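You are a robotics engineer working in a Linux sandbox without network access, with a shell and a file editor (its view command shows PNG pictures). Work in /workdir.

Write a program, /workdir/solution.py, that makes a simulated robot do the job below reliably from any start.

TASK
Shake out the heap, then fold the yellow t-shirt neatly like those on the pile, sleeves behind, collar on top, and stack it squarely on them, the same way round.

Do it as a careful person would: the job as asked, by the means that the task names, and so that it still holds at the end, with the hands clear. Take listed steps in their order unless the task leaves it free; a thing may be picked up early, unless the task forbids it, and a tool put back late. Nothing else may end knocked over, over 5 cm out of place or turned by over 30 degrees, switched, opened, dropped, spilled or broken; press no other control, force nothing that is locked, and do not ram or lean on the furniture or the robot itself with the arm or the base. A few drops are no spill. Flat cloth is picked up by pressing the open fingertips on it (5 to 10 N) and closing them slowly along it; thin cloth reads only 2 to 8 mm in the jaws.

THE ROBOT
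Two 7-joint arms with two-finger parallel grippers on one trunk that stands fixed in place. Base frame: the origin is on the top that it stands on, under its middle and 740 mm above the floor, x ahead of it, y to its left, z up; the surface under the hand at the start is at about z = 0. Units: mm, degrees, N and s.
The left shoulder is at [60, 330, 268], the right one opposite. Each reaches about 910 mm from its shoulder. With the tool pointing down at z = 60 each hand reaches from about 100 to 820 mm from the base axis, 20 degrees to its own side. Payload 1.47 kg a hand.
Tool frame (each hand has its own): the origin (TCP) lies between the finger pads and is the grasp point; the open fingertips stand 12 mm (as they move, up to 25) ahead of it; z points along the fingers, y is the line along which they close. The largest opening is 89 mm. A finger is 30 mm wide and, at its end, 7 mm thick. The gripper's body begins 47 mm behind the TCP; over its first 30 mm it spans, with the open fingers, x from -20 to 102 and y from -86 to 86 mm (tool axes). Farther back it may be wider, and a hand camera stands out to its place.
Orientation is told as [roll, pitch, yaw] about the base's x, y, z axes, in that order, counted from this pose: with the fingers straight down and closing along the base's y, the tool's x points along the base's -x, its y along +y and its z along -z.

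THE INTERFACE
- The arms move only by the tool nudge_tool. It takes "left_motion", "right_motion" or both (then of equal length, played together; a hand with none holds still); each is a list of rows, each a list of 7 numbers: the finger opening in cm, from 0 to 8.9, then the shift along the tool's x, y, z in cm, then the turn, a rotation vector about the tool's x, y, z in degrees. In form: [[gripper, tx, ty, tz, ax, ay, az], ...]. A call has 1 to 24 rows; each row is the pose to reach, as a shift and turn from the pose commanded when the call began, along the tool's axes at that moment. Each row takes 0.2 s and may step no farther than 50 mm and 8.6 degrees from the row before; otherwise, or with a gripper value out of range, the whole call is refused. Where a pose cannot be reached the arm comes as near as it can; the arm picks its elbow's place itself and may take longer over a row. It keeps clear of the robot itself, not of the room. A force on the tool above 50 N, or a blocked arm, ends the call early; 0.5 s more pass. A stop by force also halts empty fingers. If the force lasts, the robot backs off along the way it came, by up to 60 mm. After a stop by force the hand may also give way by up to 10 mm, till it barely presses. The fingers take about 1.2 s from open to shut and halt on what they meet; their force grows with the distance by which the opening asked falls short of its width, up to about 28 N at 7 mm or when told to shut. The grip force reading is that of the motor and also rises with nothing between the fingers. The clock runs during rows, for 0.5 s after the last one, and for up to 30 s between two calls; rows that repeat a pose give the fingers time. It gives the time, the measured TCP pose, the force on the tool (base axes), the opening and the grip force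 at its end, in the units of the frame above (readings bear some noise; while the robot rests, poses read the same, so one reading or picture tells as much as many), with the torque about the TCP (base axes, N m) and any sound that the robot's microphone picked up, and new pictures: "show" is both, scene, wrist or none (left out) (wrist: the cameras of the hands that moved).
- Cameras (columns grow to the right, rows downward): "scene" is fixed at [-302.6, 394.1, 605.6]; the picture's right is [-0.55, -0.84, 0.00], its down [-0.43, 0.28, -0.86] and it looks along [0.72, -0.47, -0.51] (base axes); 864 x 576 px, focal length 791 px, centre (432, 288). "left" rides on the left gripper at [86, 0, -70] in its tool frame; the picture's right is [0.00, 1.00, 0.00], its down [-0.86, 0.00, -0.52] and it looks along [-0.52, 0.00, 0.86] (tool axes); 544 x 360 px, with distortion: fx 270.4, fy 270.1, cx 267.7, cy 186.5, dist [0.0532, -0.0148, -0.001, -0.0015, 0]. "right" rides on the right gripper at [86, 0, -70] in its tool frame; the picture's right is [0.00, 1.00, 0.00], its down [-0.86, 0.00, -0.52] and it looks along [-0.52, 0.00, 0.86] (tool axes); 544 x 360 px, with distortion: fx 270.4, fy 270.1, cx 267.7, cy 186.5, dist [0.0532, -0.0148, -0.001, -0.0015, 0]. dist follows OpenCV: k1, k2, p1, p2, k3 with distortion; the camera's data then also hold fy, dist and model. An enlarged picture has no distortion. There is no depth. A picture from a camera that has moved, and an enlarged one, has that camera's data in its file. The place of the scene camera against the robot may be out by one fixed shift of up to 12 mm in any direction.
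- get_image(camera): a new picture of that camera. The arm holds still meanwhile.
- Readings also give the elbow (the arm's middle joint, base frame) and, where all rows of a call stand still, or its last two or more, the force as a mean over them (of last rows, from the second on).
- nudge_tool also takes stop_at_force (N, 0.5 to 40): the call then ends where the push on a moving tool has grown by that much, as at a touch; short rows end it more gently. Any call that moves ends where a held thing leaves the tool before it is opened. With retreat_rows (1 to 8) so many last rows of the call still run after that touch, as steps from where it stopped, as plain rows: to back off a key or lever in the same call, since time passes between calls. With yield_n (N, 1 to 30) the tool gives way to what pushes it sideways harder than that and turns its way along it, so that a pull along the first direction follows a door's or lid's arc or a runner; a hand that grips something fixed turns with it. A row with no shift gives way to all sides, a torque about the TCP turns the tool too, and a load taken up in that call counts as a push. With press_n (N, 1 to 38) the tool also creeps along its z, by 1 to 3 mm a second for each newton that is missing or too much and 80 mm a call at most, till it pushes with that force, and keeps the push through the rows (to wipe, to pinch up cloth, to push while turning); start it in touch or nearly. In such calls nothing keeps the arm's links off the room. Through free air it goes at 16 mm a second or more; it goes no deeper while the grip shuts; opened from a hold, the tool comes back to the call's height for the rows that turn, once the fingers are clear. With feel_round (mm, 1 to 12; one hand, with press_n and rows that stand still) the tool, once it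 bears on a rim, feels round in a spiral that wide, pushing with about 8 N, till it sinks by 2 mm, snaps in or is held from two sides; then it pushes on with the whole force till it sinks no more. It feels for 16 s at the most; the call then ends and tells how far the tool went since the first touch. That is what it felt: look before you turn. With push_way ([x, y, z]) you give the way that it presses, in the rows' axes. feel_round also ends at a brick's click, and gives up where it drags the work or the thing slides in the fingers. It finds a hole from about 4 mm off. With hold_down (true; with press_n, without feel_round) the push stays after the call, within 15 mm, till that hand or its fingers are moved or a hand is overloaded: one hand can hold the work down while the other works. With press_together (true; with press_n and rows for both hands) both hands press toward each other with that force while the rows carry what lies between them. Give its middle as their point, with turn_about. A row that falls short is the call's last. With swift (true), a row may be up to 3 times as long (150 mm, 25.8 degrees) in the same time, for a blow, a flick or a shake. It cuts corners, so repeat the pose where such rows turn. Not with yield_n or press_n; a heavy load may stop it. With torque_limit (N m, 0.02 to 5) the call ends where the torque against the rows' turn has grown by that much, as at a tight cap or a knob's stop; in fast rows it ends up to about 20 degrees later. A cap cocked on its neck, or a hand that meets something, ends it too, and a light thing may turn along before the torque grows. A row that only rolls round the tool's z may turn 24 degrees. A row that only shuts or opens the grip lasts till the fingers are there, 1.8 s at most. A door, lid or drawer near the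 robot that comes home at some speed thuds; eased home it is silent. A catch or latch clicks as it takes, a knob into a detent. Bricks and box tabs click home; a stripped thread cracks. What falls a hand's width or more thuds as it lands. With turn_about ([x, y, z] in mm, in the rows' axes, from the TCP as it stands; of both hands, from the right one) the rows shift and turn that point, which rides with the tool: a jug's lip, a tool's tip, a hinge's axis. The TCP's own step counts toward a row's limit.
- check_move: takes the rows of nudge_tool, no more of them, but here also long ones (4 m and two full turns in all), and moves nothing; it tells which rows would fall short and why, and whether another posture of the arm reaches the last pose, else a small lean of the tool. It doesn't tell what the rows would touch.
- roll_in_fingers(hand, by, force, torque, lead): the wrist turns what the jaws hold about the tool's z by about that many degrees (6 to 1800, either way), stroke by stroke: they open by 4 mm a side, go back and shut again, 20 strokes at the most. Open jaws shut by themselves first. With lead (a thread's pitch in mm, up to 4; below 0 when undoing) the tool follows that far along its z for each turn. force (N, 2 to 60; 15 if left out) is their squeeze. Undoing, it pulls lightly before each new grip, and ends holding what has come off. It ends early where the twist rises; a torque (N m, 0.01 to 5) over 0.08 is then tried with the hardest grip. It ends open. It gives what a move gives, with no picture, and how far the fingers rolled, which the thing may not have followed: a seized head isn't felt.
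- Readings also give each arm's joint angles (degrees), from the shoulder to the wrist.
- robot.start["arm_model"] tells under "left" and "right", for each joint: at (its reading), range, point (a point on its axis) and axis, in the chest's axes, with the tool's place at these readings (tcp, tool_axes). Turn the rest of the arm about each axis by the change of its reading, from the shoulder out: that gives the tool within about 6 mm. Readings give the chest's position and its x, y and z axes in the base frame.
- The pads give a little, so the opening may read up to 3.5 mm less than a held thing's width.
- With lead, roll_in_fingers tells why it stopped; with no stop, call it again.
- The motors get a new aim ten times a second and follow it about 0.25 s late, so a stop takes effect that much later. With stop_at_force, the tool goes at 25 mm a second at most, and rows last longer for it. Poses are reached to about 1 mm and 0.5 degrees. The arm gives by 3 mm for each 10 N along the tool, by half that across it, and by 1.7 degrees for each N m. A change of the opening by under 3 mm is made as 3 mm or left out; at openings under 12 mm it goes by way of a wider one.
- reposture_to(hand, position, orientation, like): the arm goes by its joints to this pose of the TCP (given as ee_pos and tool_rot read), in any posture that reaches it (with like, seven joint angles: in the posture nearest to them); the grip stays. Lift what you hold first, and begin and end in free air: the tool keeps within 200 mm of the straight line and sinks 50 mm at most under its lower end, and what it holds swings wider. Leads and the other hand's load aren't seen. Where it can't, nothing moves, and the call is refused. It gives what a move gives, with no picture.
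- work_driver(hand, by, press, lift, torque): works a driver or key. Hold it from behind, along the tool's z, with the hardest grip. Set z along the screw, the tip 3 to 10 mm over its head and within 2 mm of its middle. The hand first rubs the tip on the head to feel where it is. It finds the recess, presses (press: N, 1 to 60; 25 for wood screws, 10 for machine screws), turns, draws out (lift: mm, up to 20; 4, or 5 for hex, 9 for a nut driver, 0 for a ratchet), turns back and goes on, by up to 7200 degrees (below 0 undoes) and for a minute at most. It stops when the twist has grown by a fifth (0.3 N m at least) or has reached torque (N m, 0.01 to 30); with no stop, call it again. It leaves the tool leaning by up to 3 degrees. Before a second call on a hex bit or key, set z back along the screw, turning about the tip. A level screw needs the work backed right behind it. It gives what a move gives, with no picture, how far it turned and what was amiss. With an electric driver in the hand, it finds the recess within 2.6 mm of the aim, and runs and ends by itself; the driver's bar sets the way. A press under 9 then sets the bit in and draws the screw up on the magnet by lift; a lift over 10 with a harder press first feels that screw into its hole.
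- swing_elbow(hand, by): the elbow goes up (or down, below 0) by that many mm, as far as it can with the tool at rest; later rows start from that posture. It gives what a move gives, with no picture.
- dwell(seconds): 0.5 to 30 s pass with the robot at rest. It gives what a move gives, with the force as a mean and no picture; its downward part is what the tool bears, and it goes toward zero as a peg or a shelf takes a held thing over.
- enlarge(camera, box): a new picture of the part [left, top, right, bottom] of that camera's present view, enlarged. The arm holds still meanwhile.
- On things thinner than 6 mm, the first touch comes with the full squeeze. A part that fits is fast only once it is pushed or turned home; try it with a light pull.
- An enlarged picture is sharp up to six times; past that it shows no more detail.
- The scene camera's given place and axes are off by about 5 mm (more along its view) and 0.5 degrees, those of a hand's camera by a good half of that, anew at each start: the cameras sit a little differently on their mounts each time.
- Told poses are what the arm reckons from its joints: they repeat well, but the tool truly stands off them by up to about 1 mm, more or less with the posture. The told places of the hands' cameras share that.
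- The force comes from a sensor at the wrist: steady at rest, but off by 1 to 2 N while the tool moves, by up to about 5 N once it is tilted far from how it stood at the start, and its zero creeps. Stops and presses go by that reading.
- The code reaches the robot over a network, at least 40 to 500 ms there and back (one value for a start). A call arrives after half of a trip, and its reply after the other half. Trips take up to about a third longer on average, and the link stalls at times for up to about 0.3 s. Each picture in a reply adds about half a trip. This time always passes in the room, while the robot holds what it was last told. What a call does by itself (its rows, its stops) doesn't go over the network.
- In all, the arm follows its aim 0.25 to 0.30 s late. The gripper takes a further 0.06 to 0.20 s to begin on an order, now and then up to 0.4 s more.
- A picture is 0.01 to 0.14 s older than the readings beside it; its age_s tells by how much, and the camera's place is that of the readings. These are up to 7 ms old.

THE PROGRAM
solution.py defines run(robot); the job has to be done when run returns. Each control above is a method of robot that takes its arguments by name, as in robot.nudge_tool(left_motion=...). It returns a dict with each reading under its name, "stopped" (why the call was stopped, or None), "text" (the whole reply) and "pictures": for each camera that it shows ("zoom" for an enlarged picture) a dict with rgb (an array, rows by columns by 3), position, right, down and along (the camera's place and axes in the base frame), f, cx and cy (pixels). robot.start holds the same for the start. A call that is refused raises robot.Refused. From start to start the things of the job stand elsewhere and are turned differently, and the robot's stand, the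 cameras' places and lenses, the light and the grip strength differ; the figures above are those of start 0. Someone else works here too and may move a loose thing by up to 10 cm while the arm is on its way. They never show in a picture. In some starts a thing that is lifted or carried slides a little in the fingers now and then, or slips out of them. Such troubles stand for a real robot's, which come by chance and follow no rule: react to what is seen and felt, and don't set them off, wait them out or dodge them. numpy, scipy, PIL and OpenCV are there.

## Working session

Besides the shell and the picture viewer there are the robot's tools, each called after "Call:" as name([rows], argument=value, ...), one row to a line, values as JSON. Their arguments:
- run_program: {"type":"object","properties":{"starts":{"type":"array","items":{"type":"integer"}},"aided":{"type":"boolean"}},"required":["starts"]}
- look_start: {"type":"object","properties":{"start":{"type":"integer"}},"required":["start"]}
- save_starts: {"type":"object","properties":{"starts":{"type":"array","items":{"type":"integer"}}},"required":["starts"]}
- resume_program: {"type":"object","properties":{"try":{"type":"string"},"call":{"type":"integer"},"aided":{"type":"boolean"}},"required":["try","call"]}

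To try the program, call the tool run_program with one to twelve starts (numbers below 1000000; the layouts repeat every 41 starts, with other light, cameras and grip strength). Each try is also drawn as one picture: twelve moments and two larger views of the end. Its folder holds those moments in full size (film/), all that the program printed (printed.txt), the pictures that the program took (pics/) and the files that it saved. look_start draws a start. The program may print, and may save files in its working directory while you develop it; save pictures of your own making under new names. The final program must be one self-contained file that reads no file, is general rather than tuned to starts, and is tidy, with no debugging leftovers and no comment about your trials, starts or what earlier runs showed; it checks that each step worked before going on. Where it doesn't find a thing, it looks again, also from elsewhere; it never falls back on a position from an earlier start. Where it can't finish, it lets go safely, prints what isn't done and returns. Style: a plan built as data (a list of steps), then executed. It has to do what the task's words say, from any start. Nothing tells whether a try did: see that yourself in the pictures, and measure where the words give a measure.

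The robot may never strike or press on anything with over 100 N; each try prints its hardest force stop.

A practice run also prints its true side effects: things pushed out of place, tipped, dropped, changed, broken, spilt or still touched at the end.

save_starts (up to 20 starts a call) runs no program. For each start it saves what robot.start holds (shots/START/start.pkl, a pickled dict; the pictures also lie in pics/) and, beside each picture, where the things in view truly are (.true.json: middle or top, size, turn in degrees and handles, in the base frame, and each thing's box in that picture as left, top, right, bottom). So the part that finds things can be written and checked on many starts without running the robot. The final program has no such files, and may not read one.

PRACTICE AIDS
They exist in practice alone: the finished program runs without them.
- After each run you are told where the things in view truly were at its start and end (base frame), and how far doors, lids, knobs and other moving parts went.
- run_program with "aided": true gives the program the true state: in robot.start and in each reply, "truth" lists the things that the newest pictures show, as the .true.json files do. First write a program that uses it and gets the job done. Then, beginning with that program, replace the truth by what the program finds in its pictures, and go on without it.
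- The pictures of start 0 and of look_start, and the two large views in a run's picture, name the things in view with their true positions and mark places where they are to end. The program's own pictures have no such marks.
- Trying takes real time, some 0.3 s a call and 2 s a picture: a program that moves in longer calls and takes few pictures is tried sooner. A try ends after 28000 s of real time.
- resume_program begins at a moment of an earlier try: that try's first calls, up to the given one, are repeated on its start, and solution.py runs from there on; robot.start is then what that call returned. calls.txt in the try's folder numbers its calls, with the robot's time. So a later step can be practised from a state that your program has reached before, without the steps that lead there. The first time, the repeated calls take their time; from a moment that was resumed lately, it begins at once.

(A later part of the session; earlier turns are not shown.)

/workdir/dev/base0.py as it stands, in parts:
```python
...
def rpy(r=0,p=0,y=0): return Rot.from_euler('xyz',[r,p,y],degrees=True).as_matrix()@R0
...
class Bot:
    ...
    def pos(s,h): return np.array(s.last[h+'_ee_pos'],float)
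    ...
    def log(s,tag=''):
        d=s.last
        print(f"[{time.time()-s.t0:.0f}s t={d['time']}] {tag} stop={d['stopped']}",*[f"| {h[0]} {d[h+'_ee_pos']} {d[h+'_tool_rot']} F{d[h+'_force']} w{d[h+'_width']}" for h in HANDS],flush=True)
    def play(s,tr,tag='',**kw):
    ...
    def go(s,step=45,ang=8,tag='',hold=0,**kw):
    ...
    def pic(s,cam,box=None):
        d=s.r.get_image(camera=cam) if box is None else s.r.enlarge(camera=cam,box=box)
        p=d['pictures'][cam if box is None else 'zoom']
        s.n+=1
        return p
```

View /workdir/pics/a.jpg

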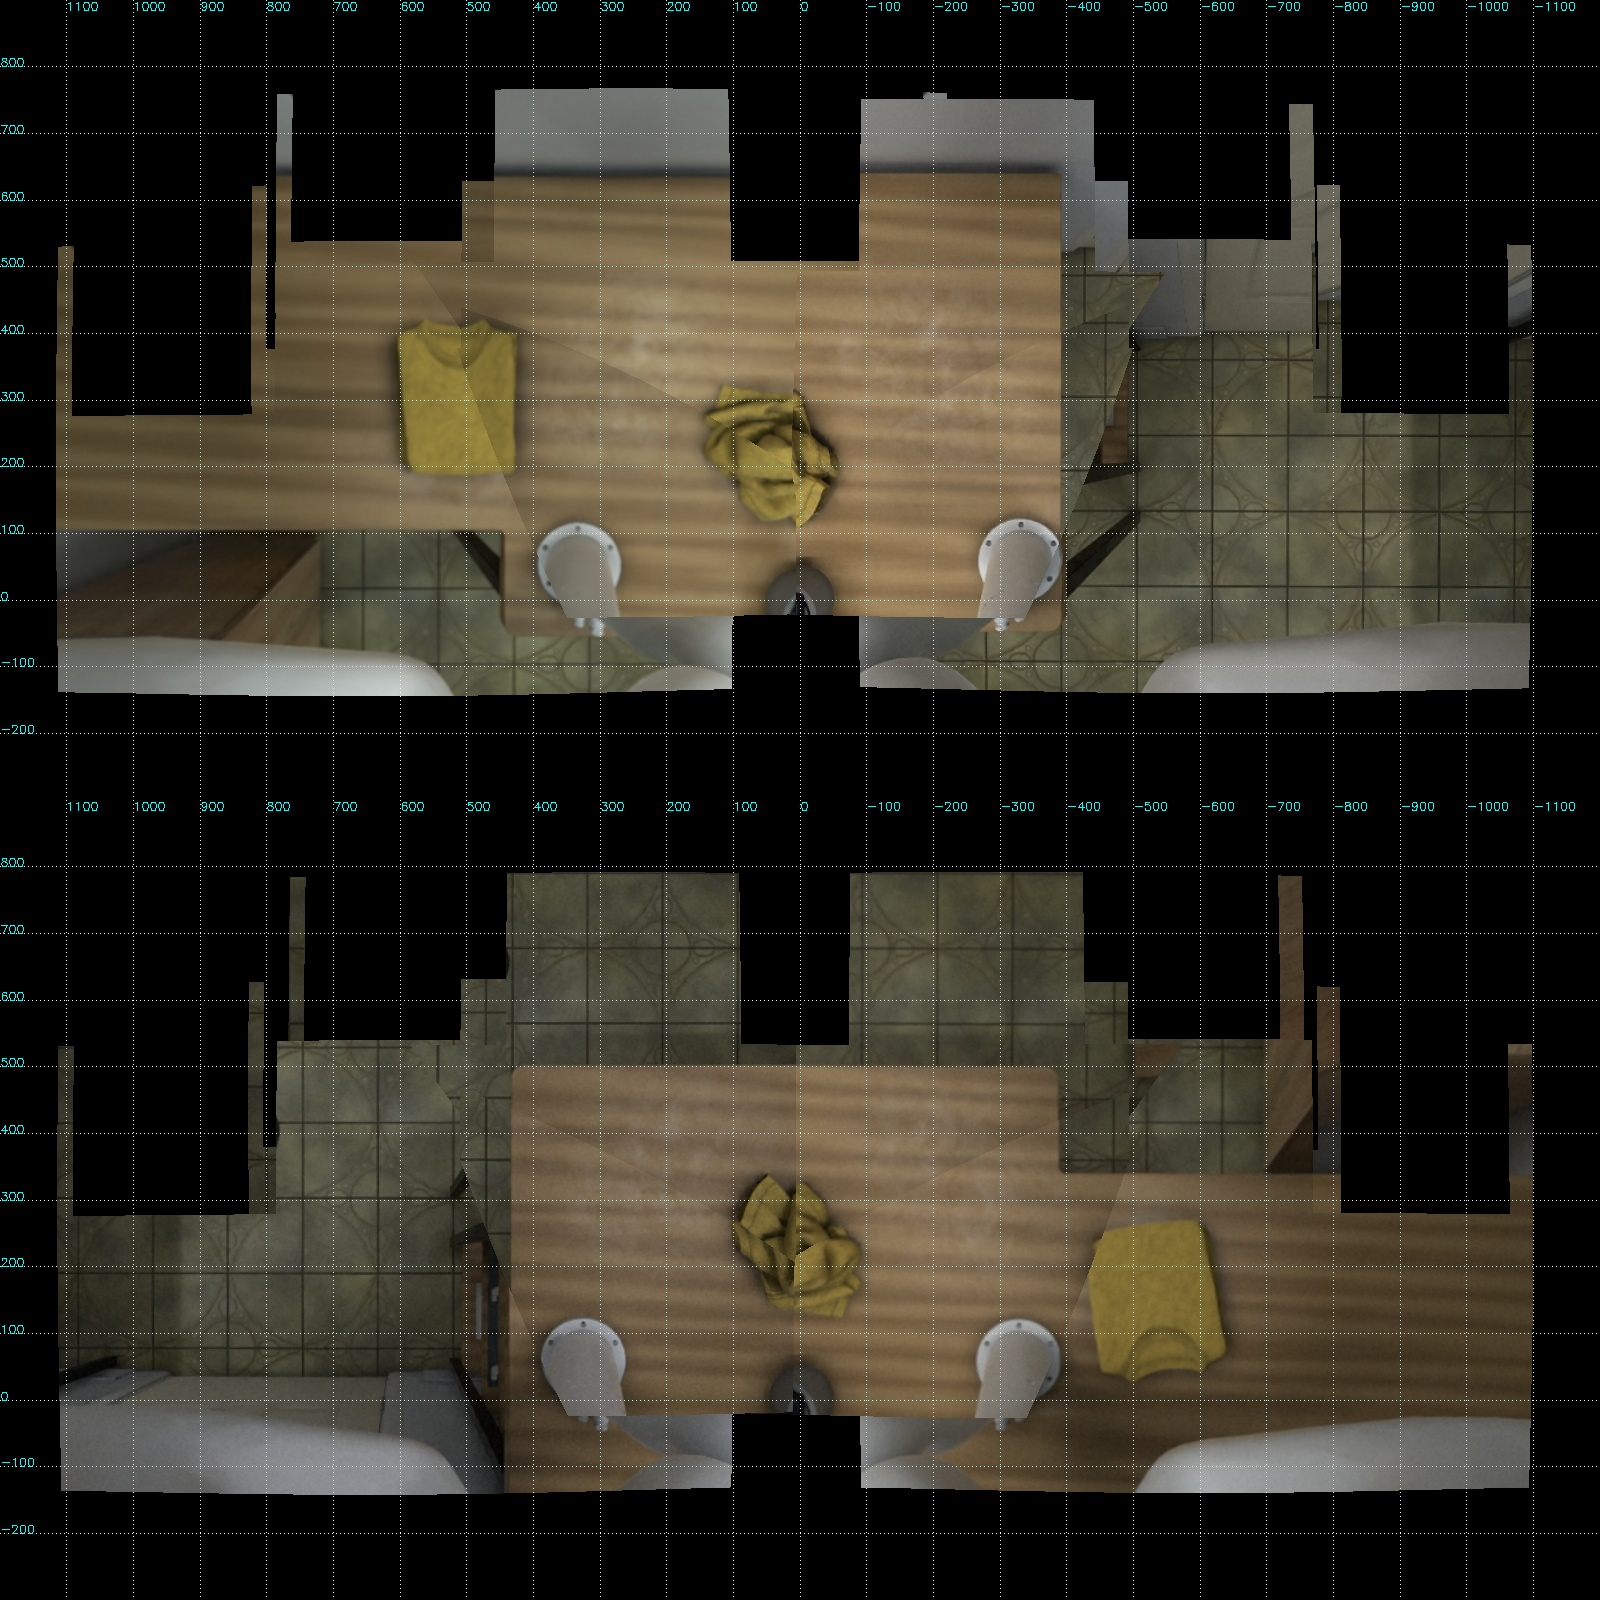

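View /workdir/pics/b.jpg

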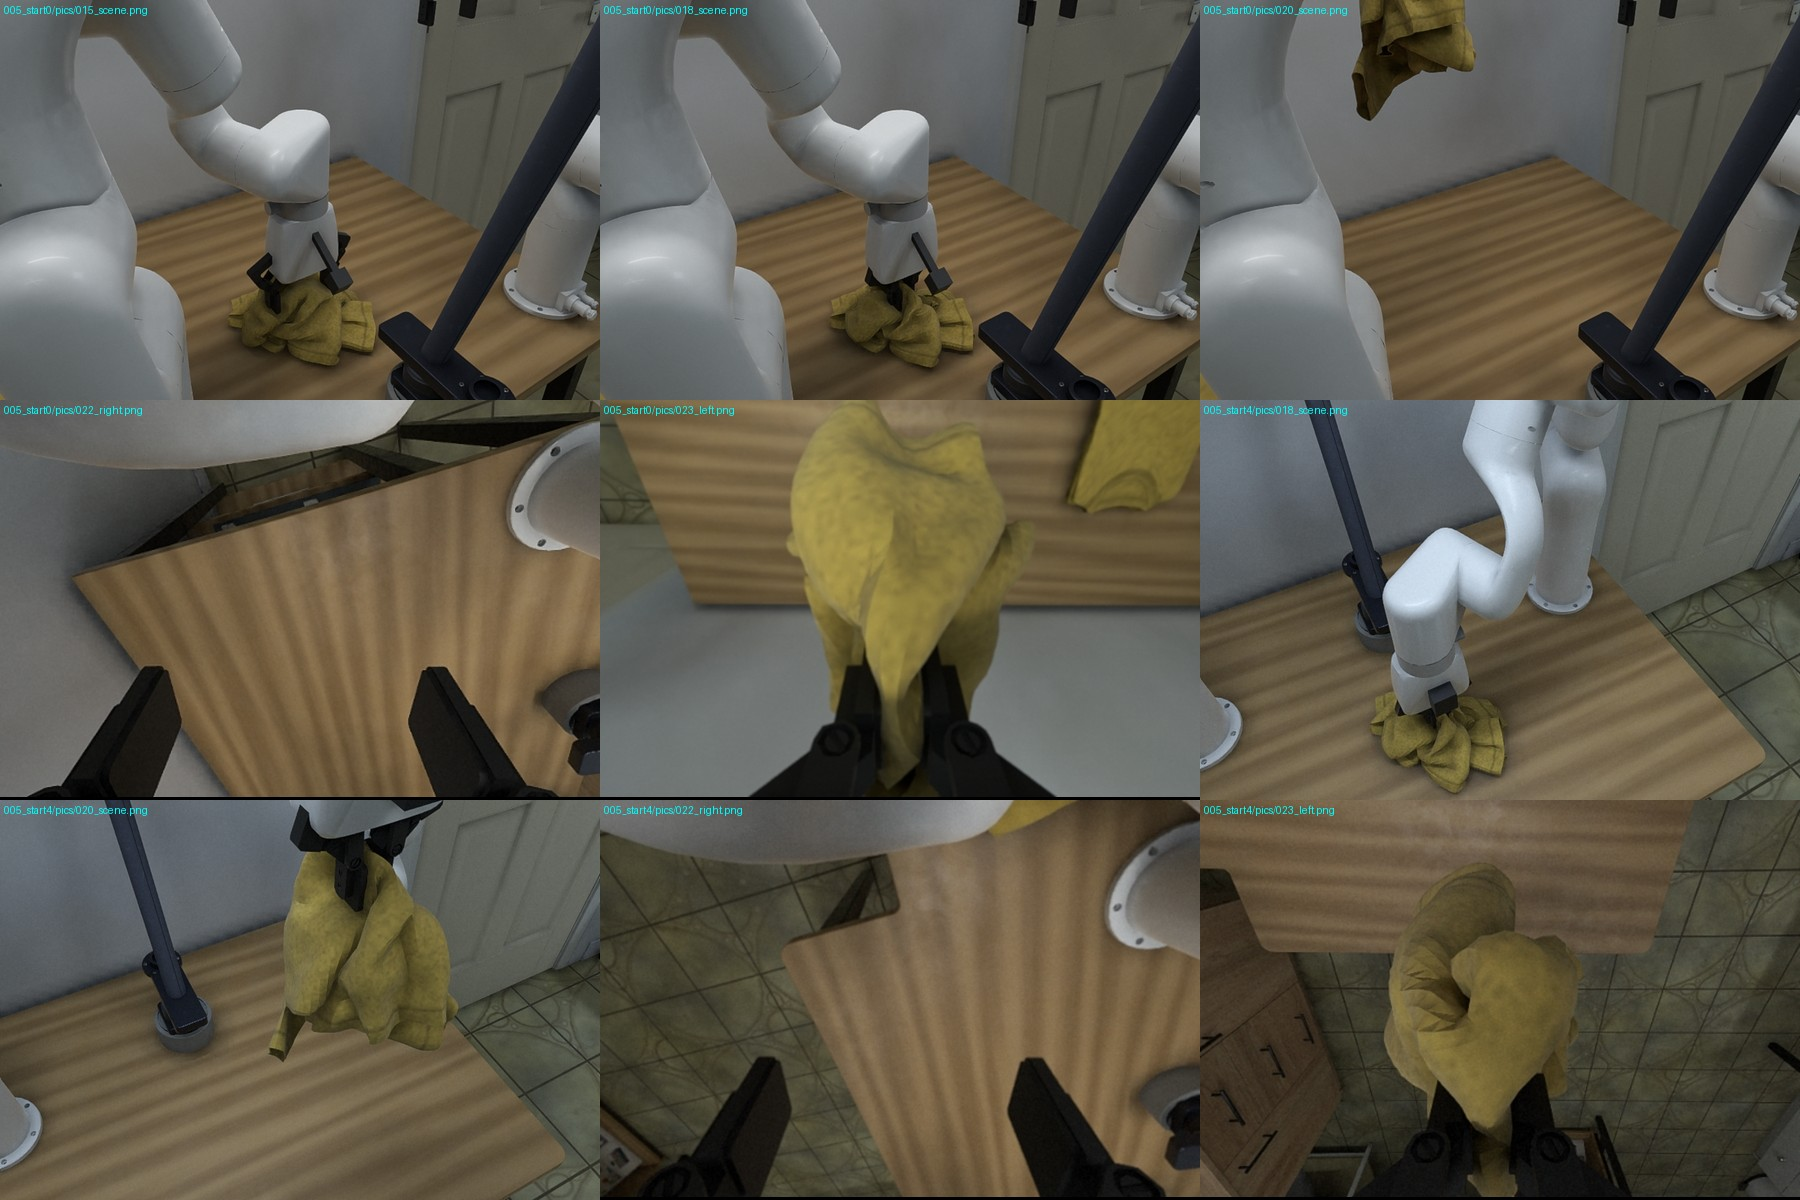

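```bash
cd /workdir; cat >> dev/base0.py <<'EOF'
START=int(os.getcwd().split('start')[-1].split('_')[0]) if 'start' in os.getcwd() else 0
def tip(w): return 12+np.sqrt(55**2-((w-18)/2)**2)-42.04
def shirt(b):
    for x in b.last.get('truth') or []:
        if x['name']=='yellow t-shirt': return x
def tr(b):
    t=shirt(b)
    if t: print('    truth',t['own_corners'],'neck',t['neck'],'open',t['lies_open'],'top',t['top_z'],flush=True)
    return t
def pinch(b,pts,w=45,f=7,stepw=8,z0=0):
    b.go(**{h:[((p[0],p[1],z0+120),R,w/10),((p[0],p[1],z0+tip(w)+6),)] for h,(p,R) in pts.items()},tag='over')
    ws=[w,w,w]+list(np.arange(w-stepw,4,-stepw))+[0]
    b.play({h:[(b.pos(h),b.R(h),x/10) for x in ws] for h in pts},tag='pinch',press_n=f)
    print('    ',b.last['text'].split('chest axes')[1][55:].replace('\n',' ; '))
EOF
cat dev/base0.py > solution.py; cat >> solution.py <<'EOF'
def run(robot):
    b=Bot(robot); t=tr(b)
    A=robot.start['pictures']['scene']['position'][0]<300 or START==21
    c=np.array(t['centre']); s=[np.array(x) for x in t['own_corners'][2:]]
    s.sort(key=lambda p:-p[1]); L,R=s
    w,f,sw={0:(45,7,8),1:(30,7,8),2:(60,7,8),3:(45,5,20),5:(45,9,4),6:(45,7,45),4:(45,7,8),8:(30,7,30),9:(60,7,20),10:(45,3,8),11:(20,7,8),16:(45,7,8)}[START]
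    print('params',w,f,sw)
    b.go(left=((300,250,300),rpy()),right=((300,-250,300),rpy()))
    pinch(b,{'left':(L,rpy(0,0,-60))},w,f,sw); tr(b)
    b.go(left=[((L[0],L[1]+20,60),),((max(L[0],200),L[1]+70,70),)],tag='aside'); t=tr(b)
    R=min([np.array(x) for x in t['own_corners'][2:]],key=lambda p:p[1])
    pinch(b,{'right':(R,rpy(0,0,60))},w,f,sw); tr(b); b.pic('scene')
    b.go(left=[((b.pos('left')[0],b.pos('left')[1],120),),((300,180,500),)],right=[((R[0],R[1]-20,120),),((300,-180,500),)],tag='lift'); tr(b)
    b.go(left=((300,300,500),),right=((300,-300,500),),stop_at_force=2,step=10,tag='stretch'); tr(b)
    b.pic('scene')
    yl,yr=b.pos('left')[1]-4,b.pos('right')[1]+4
    P=lambda l:dict(left=[((x,yl,z),) for x,z in l],right=[((x,yr,z),) for x,z in l])
    b.go(**P([(300,420),(300,520),(300,420),(300,520),(300,520)]),swift=True,step=140,tag='shake'); tr(b)
    if START%2: b.go(**P([(170,500),(170,440),(480,130),(540,40)]),tag='lay')
    else: b.go(**P([(490,500),(490,440),(190,130),(150,40)]),tag='lay')
    tr(b)
    b.go(left=(None,None,5),right=(None,None,5),tag='open')
    p,q=b.pos('left'),b.pos('right')
    b.go(left=[(p+(0,30,100),),((350,330,350),rpy())],right=[(q+(0,-30,100),),((350,-20,440),rpy(0,22,0),8.9)],tag='away'); tr(b)
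    b.pic('right'); b.pic('scene'); b.log()
EOF
```

```text
(no output)
```

Call:
run_program(starts=[0,1,2,3,4,5,6,8,9,10,11,16], aided=true)

```text
start 0: the program ran to its end; ended at 44 s after 16 calls; force stops 0; side effects: none; picture: runs/006_start0/film.png
truly, at the start (base frame, mm): yellow t-shirt middle [227.0, 42.0, 32.0], its own corners (two of the hem, then the upper outer ends) [[223.0, 121.0, 1.0], [232.0, 49.0, 1.0], [129.0, -7.0, 1.0], [304.0, 97.0, 1.0]], the middle of its top edge [205.0, -42.0, 5.0], 20% lying open; folded yellow t-shirt middle [305.0, 506.0, 31.0], turned -88.0 degrees; folded yellow t-shirt middle [315.0, 511.0, 10.0], turned -91.0 degrees
truly, at the end (base frame, mm): yellow t-shirt middle [489.0, -42.0, 21.0], its own corners (two of the hem, then the upper outer ends) [[450.0, 114.0, 2.0], [431.0, -149.0, 2.0], [490.0, -279.0, 1.0], [527.0, 136.0, 12.0]], the middle of its top edge [503.0, -68.0, 2.0], 28% lying open
.2, 167.6, 68.0] [-0.2, 0.1, -59.8] F[0.0, -0.1, -0.2] w6.8 | r [180.7, -19.0, 29.7] [0.2, 0.0, 60.0] F[0.0, -0.3, 0.5] w45.2
[287s t=27.8] pinch stop=None | l [304.1, 167.5, 68.1] [-0.2, 0.1, -59.8] F[0.2, -0.2, -0.2] w6.8 | r [182.2, -18.0, 26.8] [0.1, -0.3, 59.7] F[0.8, -0.7, 7.1] w4.8
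     
    truth [[207.0, 134.0, 2.0], [248.0, 80.0, 1.0], [179.0, -21.0, 1.0], [306.0, 165.0, 40.0]] neck [278.0, -5.0, 6.0] open 0.22 top 93.0
[340s t=31.9] lift stop=None | l [298.7, 180.5, 499.9] [-0.4, 0.0, -59.8] F[0.2, -0.1, -0.7] w6.8 | r [300.0, -177.1, 497.5] [0.1, 0.2, 59.8] F[-0.1, 0.4, 0.1] w3.2
    truth [[288.0, 215.0, 214.0], [316.0, -74.0, 182.0], [297.0, -180.0, 472.0], [301.0, 178.0, 472.0]] neck [318.0, 20.0, 349.0] open 0.17 top 489.0
[361s t=34.3] stretch stop=stopped in row 4 (right hand): the force on the tool changed by as much as was asked; the commanded pose now lies on the row's line, as far along as the tool got | l [299.5, 205.9, 499.4] [-0.3, 0.0, -59.8] F[0.2, -1.7, -0.2] w6.8 | r [300.3, -204.5, 498.3] [0.2, 0.0, 59.8] F[-0.1, 1.6, -0.1] w3.2
    truth [[288.0, 196.0, 218.0], [289.0, -94.0, 208.0], [298.0, -207.0, 473.0], [302.0, 203.0, 472.0]] neck [315.0, 23.0, 374.0] open 0.16 top 490.0
[384s t=37.0] shake stop=None | l [299.2, 201.5, 520.1] [-0.1, 0.1, -59.9] F[0.1, -1.2, -0.2] w6.8 | r [299.1, -199.7, 520.3] [0.1, 0.1, 59.8] F[0.0, 1.1, -0.5] w3.2
    truth [[284.0, 200.0, 234.0], [289.0, -98.0, 223.0], [296.0, -202.0, 495.0], [302.0, 199.0, 492.0]] neck [313.0, 23.0, 389.0] open 0.16 top 512.0
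[401s t=39.1] lay stop=None | l [464.0, 201.1, 503.1] [0.2, 0.0, -59.9] F[-0.1, -1.0, -0.1] w6.8 | r [465.7, -200.3, 502.6] [-0.1, 0.2, 60.2] F[-0.2, 1.1, -0.3] w3.2
    truth [[434.0, 198.0, 217.0], [437.0, -101.0, 208.0], [463.0, -203.0, 477.0], [466.0, 199.0, 476.0]] neck [478.0, 23.0, 372.0] open 0.2 top 495.0
[416s t=41.1] open stop=None | l [464.7, 201.5, 503.7] [-0.1, 0.4, -59.9] F[0.0, -0.1, -0.1] w50.1 | r [465.4, -200.3, 502.7] [-0.1, 0.1, 59.8] F[-0.3, 0.2, -0.1] w50.1
[422s t=42.3] away stop=None | l [464.7, 201.6, 503.7] [-0.1, 0.4, -59.9] F[0.0, -0.2, -0.3] w50.1 | r [464.9, -201.2, 503.5] [0.4, 0.1, 59.9] F[-0.1, 0.2, -0.1] w50.1
    truth [[450.0, 114.0, 2.0], [431.0, -149.0, 2.0], [490.0, -279.0, 1.0], [527.0, 136.0, 12.0]] neck [503.0, -68.0, 2.0] open 0.28 top 60.0
[424s t=42.3]  stop=None | l [464.7, 201.6, 503.7] [-0.1, 0.4, -59.9] F[0.0, -0.2, -0.3] w50.1 | r [464.9, -201.2, 503.5] [0.4, 0.1, 59.9] F[-0.1, 0.2, -0.1] w50.1

start 1: the program ran to its end; ended at 39 s after 16 calls; force stops 0; side effects: none; picture: runs/006_start1/film.png
truly, at the start (base frame, mm): yellow t-shirt middle [209.0, 48.0, 32.0], its own corners (two of the hem, then the upper outer ends) [[213.0, -31.0, 1.0], [204.0, 41.0, 1.0], [307.0, 97.0, 1.0], [132.0, -7.0, 1.0]], the middle of its top edge [231.0, 132.0, 5.0], 21% lying open; folded yellow t-shirt middle [318.0, 484.0, 31.0], turned -64.0 degrees; folded yellow t-shirt middle [325.0, 489.0, 10.0], turned -66.0 degrees
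truly, at the end (base frame, mm): yellow t-shirt middle [447.0, 14.0, 8.0], its own corners (two of the hem, then the upper outer ends) [[303.0, -114.0, 2.0], [292.0, 177.0, 5.0], [524.0, 228.0, 9.0], [522.0, -204.0, 17.0]], the middle of its top edge [409.0, 16.0, 6.0], 58% lying open; folded yellow t-shirt middle [318.0, 484.0, 31.0], turned -64.0 degrees; folded yellow t-shirt middle [325.0, 489.0, 10.0], turned -66.0 degrees
stop=None | l [306.9, 167.9, 68.1] [-0.2, 0.3, -59.9] F[0.1, -0.1, 0.1] w3.3 | r [131.8, -7.1, 30.7] [0.0, 0.4, 60.2] F[-0.4, -0.5, 2.4] w29.6
[142s t=20.9] pinch stop=None | l [306.9, 168.0, 68.1] [-0.2, 0.3, -59.9] F[-0.1, -0.1, 0.1] w3.3 | r [132.5, -6.2, 29.5] [-0.2, -0.2, 60.0] F[0.1, -1.1, 7.7] w3.0
     
    truth [[215.0, -30.0, 1.0], [218.0, 49.0, 1.0], [304.0, 174.0, 44.0], [134.0, -3.0, 5.0]] neck [226.0, 153.0, 5.0] open 0.23 top 103.0
[192s t=25.1] lift stop=None | l [298.3, 181.3, 499.5] [-0.1, 0.3, -59.9] F[0.0, -0.3, -0.2] w3.3 | r [301.5, -180.2, 496.6] [-0.2, 0.1, 60.1] F[0.1, 0.2, -0.2] w3.0
    truth [[314.0, -154.0, 189.0], [301.0, 142.0, 184.0], [295.0, 187.0, 475.0], [303.0, -177.0, 472.0]] neck [290.0, -2.0, 335.0] open 0.16 top 493.0
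[215s t=27.3] stretch stop=stopped in row 4 (right hand): the force on the tool changed by as much as was asked; the commanded pose now lies on the row's line, as far along as the tool got | l [298.9, 206.0, 500.0] [-0.2, 0.2, -59.9] F[0.3, 0.0, -0.4] w3.3 | r [300.8, -205.1, 497.3] [-0.2, 0.0, 60.0] F[0.1, 0.3, -0.4] w2.2
    truth [[302.0, -117.0, 167.0], [298.0, 181.0, 183.0], [296.0, 212.0, 476.0], [303.0, -202.0, 472.0]] neck [263.0, 15.0, 347.0] open 0.15 top 493.0
[241s t=29.9] shake stop=None | l [299.4, 201.8, 519.2] [-0.1, 0.2, -59.9] F[0.1, -0.4, -0.3] w3.3 | r [300.0, -200.7, 520.4] [-0.2, 0.0, 60.0] F[0.0, 0.4, -0.3] w2.2
    truth [[302.0, -123.0, 183.0], [296.0, 178.0, 198.0], [296.0, 207.0, 495.0], [302.0, -198.0, 495.0]] neck [263.0, 15.0, 362.0] open 0.15 top 512.0
[285s t=34.4] lay stop=None | l [521.2, 203.5, 68.3] [-0.2, 0.0, -59.3] F[-0.1, -0.1, 0.1] w3.3 | r [518.8, -203.0, 68.5] [0.2, -0.1, 59.4] F[0.1, 0.1, 0.2] w2.2
    truth [[303.0, -114.0, 2.0], [292.0, 177.0, 5.0], [518.0, 209.0, 44.0], [521.0, -199.0, 44.0]] neck [409.0, 16.0, 6.0] open 0.54 top 61.0
[299s t=36.3] open stop=None | l [521.1, 203.4, 68.5] [-0.2, 0.0, -59.3] F[0.0, 0.1, 0.1] w49.6 | r [519.2, -203.1, 68.8] [0.2, -0.1, 59.4] F[-0.1, 0.2, 0.2] w49.6
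[306s t=37.4] away stop=None | l [520.5, 208.2, 82.1] [-0.2, 0.5, -58.8] F[0.2, 0.0, 0.0] w49.6 | r [519.5, -211.1, 89.3] [0.3, -0.2, 58.9] F[-0.1, -0.1, -0.1] w49.6
    truth [[303.0, -114.0, 2.0], [292.0, 177.0, 5.0], [524.0, 228.0, 9.0], [522.0, -204.0, 17.0]] neck [409.0, 16.0, 6.0] open 0.58 top 38.0
[311s t=37.4]  stop=None | l [520.5, 208.2, 82.1] [-0.2, 0.5, -58.8] F[0.2, 0.0, 0.0] w49.6 | r [519.5, -211.1, 89.3] [0.3, -0.2, 58.9] F[-0.1, -0.1, -0.1] w49.6

start 2: the program ran to its end; ended at 32 s after 16 calls; force stops 0; side effects: none; picture: runs/006_start2/film.png
truly, at the start (base frame, mm): yellow t-shirt middle [209.0, 48.0, 32.0], its own corners (two of the hem, then the upper outer ends) [[213.0, -31.0, 1.0], [204.0, 41.0, 1.0], [307.0, 98.0, 1.0], [132.0, -7.0, 1.0]], the middle of its top edge [231.0, 132.0, 5.0], 21% lying open; folded yellow t-shirt middle [351.0, 521.0, 31.0], turned -123.0 degrees; folded yellow t-shirt middle [359.0, 523.0, 10.0], turned -126.0 degrees
truly, at the end (base frame, mm): yellow t-shirt middle [431.0, 87.0, 17.0], its own corners (two of the hem, then the upper outer ends) [[488.0, -68.0, 2.0], [488.0, 196.0, 2.0], [424.0, 307.0, 1.0], [393.0, -98.0, 13.0]], the middle of its top edge [438.0, 94.0, 2.0], 35% lying open
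.5, 68.3] [-0.2, -0.2, -59.8] F[0.0, 0.1, -0.3] w4.0 | r [132.4, -6.0, 26.7] [0.2, 0.2, 59.9] F[-0.3, 0.5, 1.3] w60.1
[145s t=18.8] pinch stop=None | l [307.0, 169.5, 68.3] [-0.2, -0.2, -59.8] F[0.0, 0.1, -0.3] w4.0 | r [133.6, -4.6, 29.4] [-0.2, -0.3, 59.5] F[0.8, -0.6, 7.2] w6.8
     
    truth [[213.0, -30.0, 1.0], [222.0, 49.0, 1.0], [309.0, 170.0, 41.0], [135.0, -1.0, 14.0]] neck [227.0, 155.0, 4.0] open 0.23 top 98.0
[201s t=23.2] lift stop=None | l [299.6, 178.7, 500.2] [-0.1, -0.2, -60.0] F[0.3, -0.6, -0.5] w4.0 | r [302.0, -179.1, 496.6] [0.0, 0.0, 59.8] F[-0.5, 1.4, -0.5] w6.8
    truth [[304.0, -155.0, 207.0], [260.0, 119.0, 214.0], [301.0, 179.0, 473.0], [303.0, -176.0, 482.0]] neck [293.0, -6.0, 361.0] open 0.14 top 497.0
[226s t=25.1] stretch stop=stopped in row 4 (right hand): the force on the tool changed by as much as was asked; the commanded pose now lies on the row's line, as far along as the tool got | l [298.7, 199.0, 499.7] [-0.1, -0.3, -60.0] F[0.5, -2.0, -0.7] w4.0 | r [301.6, -199.5, 497.4] [0.1, -0.1, 59.9] F[-0.4, 2.7, -0.1] w6.8
    truth [[297.0, -164.0, 211.0], [298.0, 127.0, 209.0], [300.0, 200.0, 472.0], [303.0, -196.0, 482.0]] neck [289.0, -8.0, 380.0] open 0.13 top 497.0
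[250s t=27.1] shake stop=None | l [300.3, 195.2, 521.0] [-0.1, -0.2, -60.0] F[0.1, -1.1, -0.6] w4.0 | r [300.3, -195.3, 520.3] [0.0, -0.1, 59.8] F[-0.2, 2.1, -0.3] w6.8
    truth [[296.0, -168.0, 231.0], [301.0, 127.0, 226.0], [302.0, 196.0, 493.0], [302.0, -192.0, 505.0]] neck [285.0, -10.0, 396.0] open 0.13 top 520.0
[273s t=29.0] lay stop=None | l [467.4, 195.4, 501.2] [-0.1, -0.2, -60.0] F[0.1, -1.3, -0.6] w4.0 | r [467.9, -195.6, 501.5] [0.1, -0.3, 59.9] F[-0.1, 1.7, -0.1] w6.8
    truth [[461.0, -169.0, 212.0], [460.0, 127.0, 208.0], [469.0, 196.0, 474.0], [469.0, -192.0, 487.0]] neck [458.0, -10.0, 377.0] open 0.12 top 502.0
[293s t=30.5] open stop=None | l [467.1, 195.3, 501.4] [-0.1, -0.3, -59.9] F[-0.1, 0.3, -0.2] w49.5 | r [467.6, -196.0, 501.8] [0.0, 0.1, 59.8] F[0.2, 0.0, 0.6] w49.9
[301s t=31.4] away stop=None | l [466.5, 196.3, 502.6] [-0.1, -0.3, -59.9] F[-0.3, 0.2, -0.3] w49.5 | r [466.8, -196.7, 502.8] [0.0, 0.0, 59.8] F[0.3, 0.1, 0.3] w49.9
    truth [[488.0, -68.0, 2.0], [488.0, 196.0, 2.0], [424.0, 307.0, 1.0], [393.0, -98.0, 13.0]] neck [438.0, 94.0, 2.0] open 0.35 top 57.0
[305s t=31.4]  stop=None | l [466.5, 196.3, 502.6] [-0.1, -0.3, -59.9] F[-0.3, 0.2, -0.3] w49.5 | r [466.8, -196.7, 502.8] [0.0, 0.0, 59.8] F[0.3, 0.1, 0.3] w49.9

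start 3: the program ran to its end; ended at 43 s after 16 calls; force stops 0; side effects: none; picture: runs/006_start3/film.png
truly, at the start (base frame, mm): yellow t-shirt middle [227.0, 42.0, 32.0], its own corners (two of the hem, then the upper outer ends) [[223.0, 121.0, 1.0], [232.0, 49.0, 1.0], [129.0, -7.0, 1.0], [304.0, 97.0, 1.0]], the middle of its top edge [205.0, -42.0, 5.0], 20% lying open; folded yellow t-shirt middle [350.0, 562.0, 31.0], turned -105.0 degrees; folded yellow t-shirt middle [359.0, 562.0, 10.0], turned -107.0 degrees
truly, at the end (base frame, mm): yellow t-shirt middle [476.0, 32.0, 10.0], its own corners (two of the hem, then the upper outer ends) [[310.0, 204.0, 2.0], [297.0, -99.0, 2.0], [525.0, -209.0, 6.0], [542.0, 208.0, 14.0]], the middle of its top edge [481.0, 13.0, 2.0], 62% lying open; folded yellow t-shirt middle [350.0, 562.0, 31.0], turned -105.0 degrees; folded yellow t-shirt middle [359.0, 562.0, 10.0], turned -107.0 degrees
er stop=None | l [303.8, 167.3, 68.5] [0.2, -0.1, -60.1] F[0.1, 0.2, 0.0] w6.5 | r [181.9, -20.3, 29.2] [-0.3, 0.5, 60.0] F[-0.5, 0.0, -0.3] w45.2
[241s t=25.6] pinch stop=None | l [303.8, 167.3, 68.5] [0.2, -0.1, -60.1] F[-0.1, 0.2, 0.0] w6.5 | r [183.0, -18.8, 27.0] [-0.2, -0.2, 60.1] F[0.2, -0.5, 4.9] w4.6
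     
    truth [[207.0, 134.0, 2.0], [248.0, 81.0, 1.0], [181.0, -21.0, 2.0], [305.0, 166.0, 42.0]] neck [279.0, -4.0, 5.0] open 0.21 top 94.0
[289s t=30.1] lift stop=None | l [301.7, 180.0, 500.0] [0.0, 0.0, -60.0] F[0.0, -0.1, -0.1] w6.5 | r [300.7, -180.0, 497.1] [-0.2, 0.0, 60.1] F[-0.5, 0.2, -0.4] w4.6
    truth [[291.0, 214.0, 214.0], [294.0, -84.0, 178.0], [298.0, -182.0, 473.0], [303.0, 179.0, 473.0]] neck [324.0, 18.0, 358.0] open 0.18 top 491.0
[307s t=32.3] stretch stop=stopped in row 4 (right hand): the force on the tool changed by as much as was asked; the commanded pose now lies on the row's line, as far along as the tool got | l [300.1, 207.2, 500.1] [-0.1, -0.1, -60.0] F[0.3, -1.2, 0.1] w6.5 | r [300.1, -207.1, 497.7] [-0.1, -0.1, 60.1] F[-0.5, 1.9, 0.0] w4.9
    truth [[288.0, 194.0, 220.0], [287.0, -92.0, 212.0], [298.0, -209.0, 473.0], [302.0, 206.0, 473.0]] neck [322.0, 26.0, 380.0] open 0.17 top 491.0
[330s t=35.3] shake stop=None | l [300.8, 203.8, 520.3] [-0.1, -0.1, -60.0] F[0.1, -0.6, -0.2] w6.5 | r [300.4, -203.2, 520.0] [-0.2, 0.0, 60.1] F[-0.3, 1.1, -0.1] w4.6
    truth [[287.0, 198.0, 235.0], [295.0, -100.0, 229.0], [298.0, -205.0, 495.0], [302.0, 203.0, 493.0]] neck [321.0, 25.0, 395.0] open 0.16 top 513.0
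[360s t=39.7] lay stop=None | l [519.5, 205.2, 68.8] [-0.1, 0.5, -59.1] F[0.0, -0.9, 0.2] w6.5 | r [518.4, -205.1, 68.7] [-0.2, 0.2, 59.3] F[-0.1, 1.5, 0.2] w4.9
    truth [[300.0, 199.0, 2.0], [304.0, -103.0, 2.0], [516.0, -207.0, 44.0], [521.0, 203.0, 42.0]] neck [485.0, 24.0, 2.0] open 0.59 top 63.0
[371s t=41.5] open stop=None | l [519.5, 205.3, 68.6] [0.0, 0.4, -59.0] F[-0.3, 0.3, 0.3] w50.5 | r [518.7, -205.5, 68.5] [-0.3, 0.1, 59.3] F[-0.5, 0.2, 0.3] w50.2
[372s t=42.5] away stop=None | l [519.4, 213.2, 90.1] [-0.2, 0.1, -58.6] F[0.0, 0.4, 0.2] w50.5 | r [518.6, -213.6, 89.7] [0.3, 0.1, 58.8] F[-0.3, 0.2, -0.2] w50.2
    truth [[310.0, 204.0, 2.0], [297.0, -99.0, 2.0], [525.0, -209.0, 6.0], [542.0, 208.0, 14.0]] neck [481.0, 13.0, 2.0] open 0.62 top 41.0
[375s t=42.5]  stop=None | l [519.4, 213.2, 90.1] [-0.2, 0.1, -58.6] F[0.0, 0.4, 0.2] w50.5 | r [518.6, -213.6, 89.7] [0.3, 0.1, 58.8] F[-0.3, 0.2, -0.2] w50.2

start 4: the program ran to its end; ended at 42 s after 16 calls; force stops 0; side effects: none; picture: runs/006_start4/film.png
truly, at the start (base frame, mm): yellow t-shirt middle [223.0, 8.0, 32.0], its own corners (two of the hem, then the upper outer ends) [[227.0, -71.0, 1.0], [218.0, 1.0, 1.0], [321.0, 57.0, 1.0], [146.0, -47.0, 1.0]], the middle of its top edge [245.0, 92.0, 5.0], 20% lying open
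truly, at the end (base frame, mm): yellow t-shirt middle [450.0, 82.0, 19.0], its own corners (two of the hem, then the upper outer ends) [[482.0, -34.0, 2.0], [428.0, 191.0, 1.0], [446.0, 301.0, 7.0], [443.0, -110.0, 2.0]], the middle of its top edge [444.0, 96.0, 2.0], 31% lying open
2, 68.6] [0.0, 0.1, -60.1] F[-0.2, -0.1, -0.2] w4.5 | r [144.7, -47.4, 29.8] [-0.3, 0.3, 60.1] F[0.2, -0.3, 0.8] w45.4
[235s t=27.4] pinch stop=None | l [320.3, 128.3, 68.6] [0.0, 0.1, -60.1] F[-0.1, 0.2, 0.0] w4.5 | r [147.2, -45.9, 29.9] [-0.2, -0.4, 59.9] F[0.7, -0.1, 7.2] w7.7
     
    truth [[228.0, -71.0, 1.0], [235.0, 10.0, 1.0], [313.0, 140.0, 44.0], [145.0, -42.0, 0.0]] neck [239.0, 115.0, 5.0] open 0.23 top 99.0
[292s t=31.3] lift stop=None | l [300.4, 181.2, 499.8] [-0.2, -0.1, -60.1] F[0.3, -0.3, 0.2] w4.5 | r [301.7, -178.2, 495.5] [0.1, -0.1, 59.9] F[0.0, 0.4, -0.6] w6.7
    truth [[313.0, -135.0, 197.0], [270.0, 50.0, 236.0], [293.0, 193.0, 475.0], [300.0, -175.0, 465.0]] neck [289.0, -6.0, 351.0] open 0.14 top 502.0
[309s t=33.1] stretch stop=stopped in row 3 (right hand): the force on the tool changed by as much as was asked; the commanded pose now lies on the row's line, as far along as the tool got | l [299.9, 194.3, 499.2] [-0.1, 0.0, -60.1] F[-0.1, -1.6, -0.3] w4.5 | r [301.6, -192.9, 497.3] [0.0, -0.1, 59.9] F[-0.4, 1.4, -0.7] w6.7
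    truth [[307.0, -141.0, 203.0], [263.0, 125.0, 225.0], [293.0, 206.0, 474.0], [300.0, -189.0, 467.0]] neck [289.0, -8.0, 364.0] open 0.13 top 501.0
[328s t=35.5] shake stop=None | l [299.3, 190.5, 520.5] [-0.1, 0.0, -60.1] F[-0.5, -0.8, -0.5] w4.5 | r [299.8, -188.6, 520.2] [0.0, -0.1, 60.0] F[0.1, 0.7, -0.7] w6.7
    truth [[306.0, -144.0, 222.0], [290.0, 150.0, 236.0], [293.0, 202.0, 495.0], [299.0, -185.0, 490.0]] neck [285.0, -9.0, 381.0] open 0.13 top 522.0
[345s t=37.6] lay stop=None | l [466.4, 190.7, 501.8] [-0.2, 0.0, -60.0] F[-0.3, -1.0, 0.0] w4.5 | r [466.6, -189.1, 501.4] [-0.1, 0.1, 60.1] F[0.0, 0.7, -0.6] w6.7
    truth [[455.0, -144.0, 204.0], [443.0, 151.0, 219.0], [460.0, 202.0, 477.0], [465.0, -186.0, 471.0]] neck [452.0, -9.0, 362.0] open 0.13 top 504.0
[365s t=39.5] open stop=None | l [467.2, 191.5, 502.7] [-0.1, -0.1, -59.9] F[-0.7, -0.3, 0.1] w49.9 | r [466.4, -189.3, 501.3] [-0.2, 0.0, 60.1] F[0.2, -0.4, -0.1] w49.9
[371s t=40.5] away stop=None | l [467.2, 191.5, 502.7] [-0.1, -0.1, -59.9] F[-0.6, -0.2, 0.3] w49.9 | r [466.7, -190.7, 503.3] [0.4, 0.0, 59.6] F[0.4, -0.1, -0.4] w49.9
    truth [[482.0, -34.0, 2.0], [428.0, 191.0, 1.0], [446.0, 301.0, 7.0], [443.0, -110.0, 2.0]] neck [444.0, 96.0, 2.0] open 0.31 top 59.0
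[375s t=40.5]  stop=None | l [467.2, 191.5, 502.7] [-0.1, -0.1, -59.9] F[-0.6, -0.2, 0.3] w49.9 | r [466.7, -190.7, 503.3] [0.4, 0.0, 59.6] F[0.4, -0.1, -0.4] w49.9

start 5: the program ran to its end; ended at 40 s after 16 calls; force stops 0; side effects: child tee is still touched; picture: runs/006_start5/film.png
truly, at the start (base frame, mm): yellow t-shirt middle [209.0, 48.0, 32.0], its own corners (two of the hem, then the upper outer ends) [[213.0, -31.0, 1.0], [204.0, 41.0, 1.0], [307.0, 97.0, 1.0], [132.0, -7.0, 1.0]], the middle of its top edge [231.0, 132.0, 5.0], 21% lying open
truly, at the end (base frame, mm): yellow t-shirt middle [480.0, -8.0, 8.0], its own corners (two of the hem, then the upper outer ends) [[303.0, -159.0, 2.0], [301.0, 138.0, 2.0], [534.0, 206.0, 8.0], [511.0, -182.0, 10.0]], the middle of its top edge [454.0, -3.0, 6.0], 63% lying open; folded yellow t-shirt middle [358.0, 573.0, 31.0], turned -56.0 degrees; folded yellow t-shirt middle [363.0, 578.0, 10.0], turned -59.0 degrees
5.6, 168.3, 67.5] [0.0, 0.1, -60.1] F[-0.2, -0.3, -0.4] w3.6 | r [131.5, -6.1, 30.3] [0.0, -0.2, 60.1] F[-0.1, -0.2, 0.8] w45.2
[230s t=25.8] pinch stop=None | l [305.6, 168.3, 67.5] [0.0, 0.1, -60.1] F[-0.2, -0.3, -0.5] w3.6 | r [132.8, -4.5, 29.9] [0.0, -0.5, 59.8] F[1.9, -1.3, 8.8] w8.0
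     
    truth [[215.0, -30.0, 1.0], [221.0, 50.0, 1.0], [307.0, 165.0, 49.0], [130.0, -1.0, 0.0]] neck [224.0, 158.0, 5.0] open 0.23 top 102.0
[274s t=29.4] lift stop=None | l [299.7, 180.4, 500.3] [0.0, 0.2, -60.1] F[0.0, -0.4, -0.6] w3.6 | r [301.7, -178.0, 495.8] [0.3, -0.3, 59.9] F[-0.1, -0.5, -0.3] w6.8
    truth [[320.0, -155.0, 195.0], [300.0, 137.0, 194.0], [301.0, 177.0, 482.0], [292.0, -178.0, 468.0]] neck [286.0, -6.0, 356.0] open 0.14 top 500.0
[287s t=31.0] stretch stop=stopped in row 3 (right hand): the force on the tool changed by as much as was asked; the commanded pose now lies on the row's line, as far along as the tool got | l [300.0, 195.4, 499.0] [0.0, 0.1, -60.1] F[-0.1, -1.9, -0.5] w3.6 | r [301.5, -193.3, 496.5] [0.0, -0.1, 60.0] F[-0.1, 1.1, 0.0] w6.8
    truth [[305.0, -150.0, 199.0], [296.0, 137.0, 200.0], [302.0, 192.0, 480.0], [291.0, -193.0, 468.0]] neck [289.0, -6.0, 369.0] open 0.12 top 499.0
[304s t=32.8] shake stop=None | l [299.4, 191.6, 521.0] [0.1, 0.1, -60.1] F[-0.1, -1.3, -0.3] w3.6 | r [299.3, -188.7, 520.3] [0.0, -0.1, 60.0] F[-0.1, 0.8, -0.3] w6.8
    truth [[305.0, -156.0, 219.0], [297.0, 139.0, 217.0], [301.0, 188.0, 502.0], [289.0, -189.0, 491.0]] neck [289.0, -7.0, 385.0] open 0.12 top 521.0
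[340s t=37.5] lay stop=None | l [532.3, 192.4, 49.3] [0.2, 0.1, -59.0] F[0.0, -1.3, -0.1] w3.6 | r [539.0, -190.4, 40.4] [-0.4, 0.0, 58.4] F[-0.3, 0.5, -0.1] w6.8
    truth [[302.0, -158.0, 2.0], [301.0, 138.0, 2.0], [535.0, 189.0, 31.0], [529.0, -191.0, 14.0]] neck [455.0, -4.0, 6.0] open 0.57 top 50.0
[350s t=39.3] open stop=None | l [532.3, 192.5, 49.0] [0.2, 0.1, -59.0] F[-0.2, -0.1, -0.1] w50.4 | r [539.0, -191.1, 39.8] [-0.5, -0.1, 58.4] F[0.0, -0.2, -0.5] w50.0
[354s t=40.1] away stop=None | l [532.3, 199.2, 70.5] [0.1, -0.1, -58.6] F[-0.1, -0.2, -0.3] w50.4 | r [539.0, -191.1, 39.8] [-0.5, -0.1, 58.4] F[-0.2, -0.2, -0.6] w50.0
    truth [[303.0, -159.0, 2.0], [301.0, 138.0, 2.0], [527.0, 207.0, 7.0], [511.0, -182.0, 10.0]] neck [454.0, -3.0, 6.0] open 0.62 top 43.0
[357s t=40.1]  stop=None | l [532.3, 199.2, 70.5] [0.1, -0.1, -58.6] F[-0.1, -0.2, -0.3] w50.4 | r [539.0, -191.1, 39.8] [-0.5, -0.1, 58.4] F[-0.2, -0.2, -0.6] w50.0

start 6: the program ran to its end; ended at 30 s after 16 calls; force stops 0; side effects: none; picture: runs/006_start6/film.png
truly, at the start (base frame, mm): yellow t-shirt middle [227.0, 42.0, 32.0], its own corners (two of the hem, then the upper outer ends) [[223.0, 121.0, 1.0], [232.0, 49.0, 1.0], [129.0, -7.0, 1.0], [304.0, 97.0, 1.0]], the middle of its top edge [205.0, -42.0, 5.0], 20% lying open; folded yellow t-shirt middle [288.0, 511.0, 31.0], turned -63.0 degrees; folded yellow t-shirt middle [295.0, 516.0, 10.0], turned -66.0 degrees
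truly, at the end (base frame, mm): yellow t-shirt middle [469.0, 62.0, 22.0], its own corners (two of the hem, then the upper outer ends) [[438.0, 215.0, 2.0], [451.0, -60.0, 1.0], [486.0, -174.0, 4.0], [492.0, 216.0, 15.0]], the middle of its top edge [503.0, 47.0, 4.0], 29% lying open
one | l [303.5, 167.8, 68.4] [0.1, 0.0, -60.1] F[0.1, -0.1, 0.0] w6.3 | r [178.7, -18.5, 29.3] [-0.3, 0.0, 59.9] F[0.3, 0.1, -0.1] w44.7
[111s t=15.1] pinch stop=None | l [303.4, 167.8, 68.4] [0.0, 0.0, -60.1] F[0.1, -0.1, -0.1] w6.3 | r [180.7, -16.4, 26.7] [0.0, -0.3, 60.0] F[1.6, -0.9, 6.2] w3.1
     
    truth [[206.0, 134.0, 2.0], [248.0, 81.0, 2.0], [178.0, -19.0, 1.0], [305.0, 168.0, 43.0]] neck [276.0, -6.0, 6.0] open 0.22 top 93.0
[163s t=19.1] lift stop=None | l [300.6, 180.4, 500.5] [-0.2, -0.1, -60.0] F[0.2, 0.0, -0.5] w6.3 | r [299.4, -179.5, 496.6] [0.1, 0.0, 60.2] F[0.1, 0.1, -0.5] w3.1
    truth [[300.0, 216.0, 217.0], [320.0, -75.0, 182.0], [297.0, -182.0, 472.0], [302.0, 180.0, 475.0]] neck [321.0, 18.0, 348.0] open 0.18 top 490.0
[183s t=21.4] stretch stop=stopped in row 4 (left hand): the force on the tool changed by as much as was asked; the commanded pose now lies on the row's line, as far along as the tool got | l [300.6, 208.0, 499.7] [-0.1, 0.0, -60.0] F[0.4, -1.8, -0.3] w6.7 | r [299.4, -206.8, 497.6] [0.2, -0.1, 60.2] F[0.1, 2.0, -0.3] w3.1
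    truth [[285.0, 197.0, 224.0], [294.0, -93.0, 212.0], [297.0, -209.0, 473.0], [302.0, 208.0, 475.0]] neck [312.0, 24.0, 374.0] open 0.16 top 490.0
[210s t=23.8] shake stop=None | l [299.6, 203.2, 520.2] [-0.1, 0.0, -60.0] F[-0.2, -1.1, -0.4] w6.7 | r [299.4, -202.3, 520.3] [0.1, 0.1, 60.1] F[0.2, 1.1, -0.2] w3.1
    truth [[281.0, 200.0, 240.0], [289.0, -98.0, 229.0], [297.0, -205.0, 495.0], [301.0, 203.0, 495.0]] neck [312.0, 23.0, 390.0] open 0.16 top 512.0
[235s t=26.0] lay stop=None | l [464.7, 204.6, 502.2] [-0.1, 0.0, -60.0] F[0.1, -1.3, -0.3] w6.7 | r [464.9, -203.0, 503.1] [0.0, 0.1, 59.9] F[0.0, 1.4, -0.4] w3.1
    truth [[431.0, 199.0, 223.0], [438.0, -99.0, 214.0], [462.0, -205.0, 478.0], [466.0, 205.0, 477.0]] neck [477.0, 23.0, 374.0] open 0.2 top 495.0
[262s t=27.9] open stop=None | l [464.6, 204.5, 502.3] [0.0, -0.1, -60.0] F[0.0, 0.0, 0.2] w49.6 | r [464.7, -203.2, 503.3] [0.0, 0.0, 59.9] F[0.1, -0.1, -0.2] w50.0
[270s t=28.9] away stop=None | l [463.8, 205.3, 504.3] [-0.6, 0.3, -59.9] F[0.2, 0.0, -0.1] w49.6 | r [463.8, -203.9, 504.6] [0.0, 0.0, 59.9] F[0.3, -0.1, -0.1] w50.0
    truth [[438.0, 215.0, 2.0], [451.0, -60.0, 1.0], [486.0, -174.0, 4.0], [492.0, 216.0, 15.0]] neck [503.0, 47.0, 4.0] open 0.29 top 60.0
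[273s t=28.9]  stop=None | l [463.8, 205.3, 504.3] [-0.6, 0.3, -59.9] F[0.2, 0.0, -0.1] w49.6 | r [463.8, -203.9, 504.6] [0.0, 0.0, 59.9] F[0.3, -0.1, -0.1] w50.0

start 8: the program ran to its end; ended at 29 s after 16 calls; force stops 0; side effects: child tee on the floor; picture: runs/006_start8/film.png
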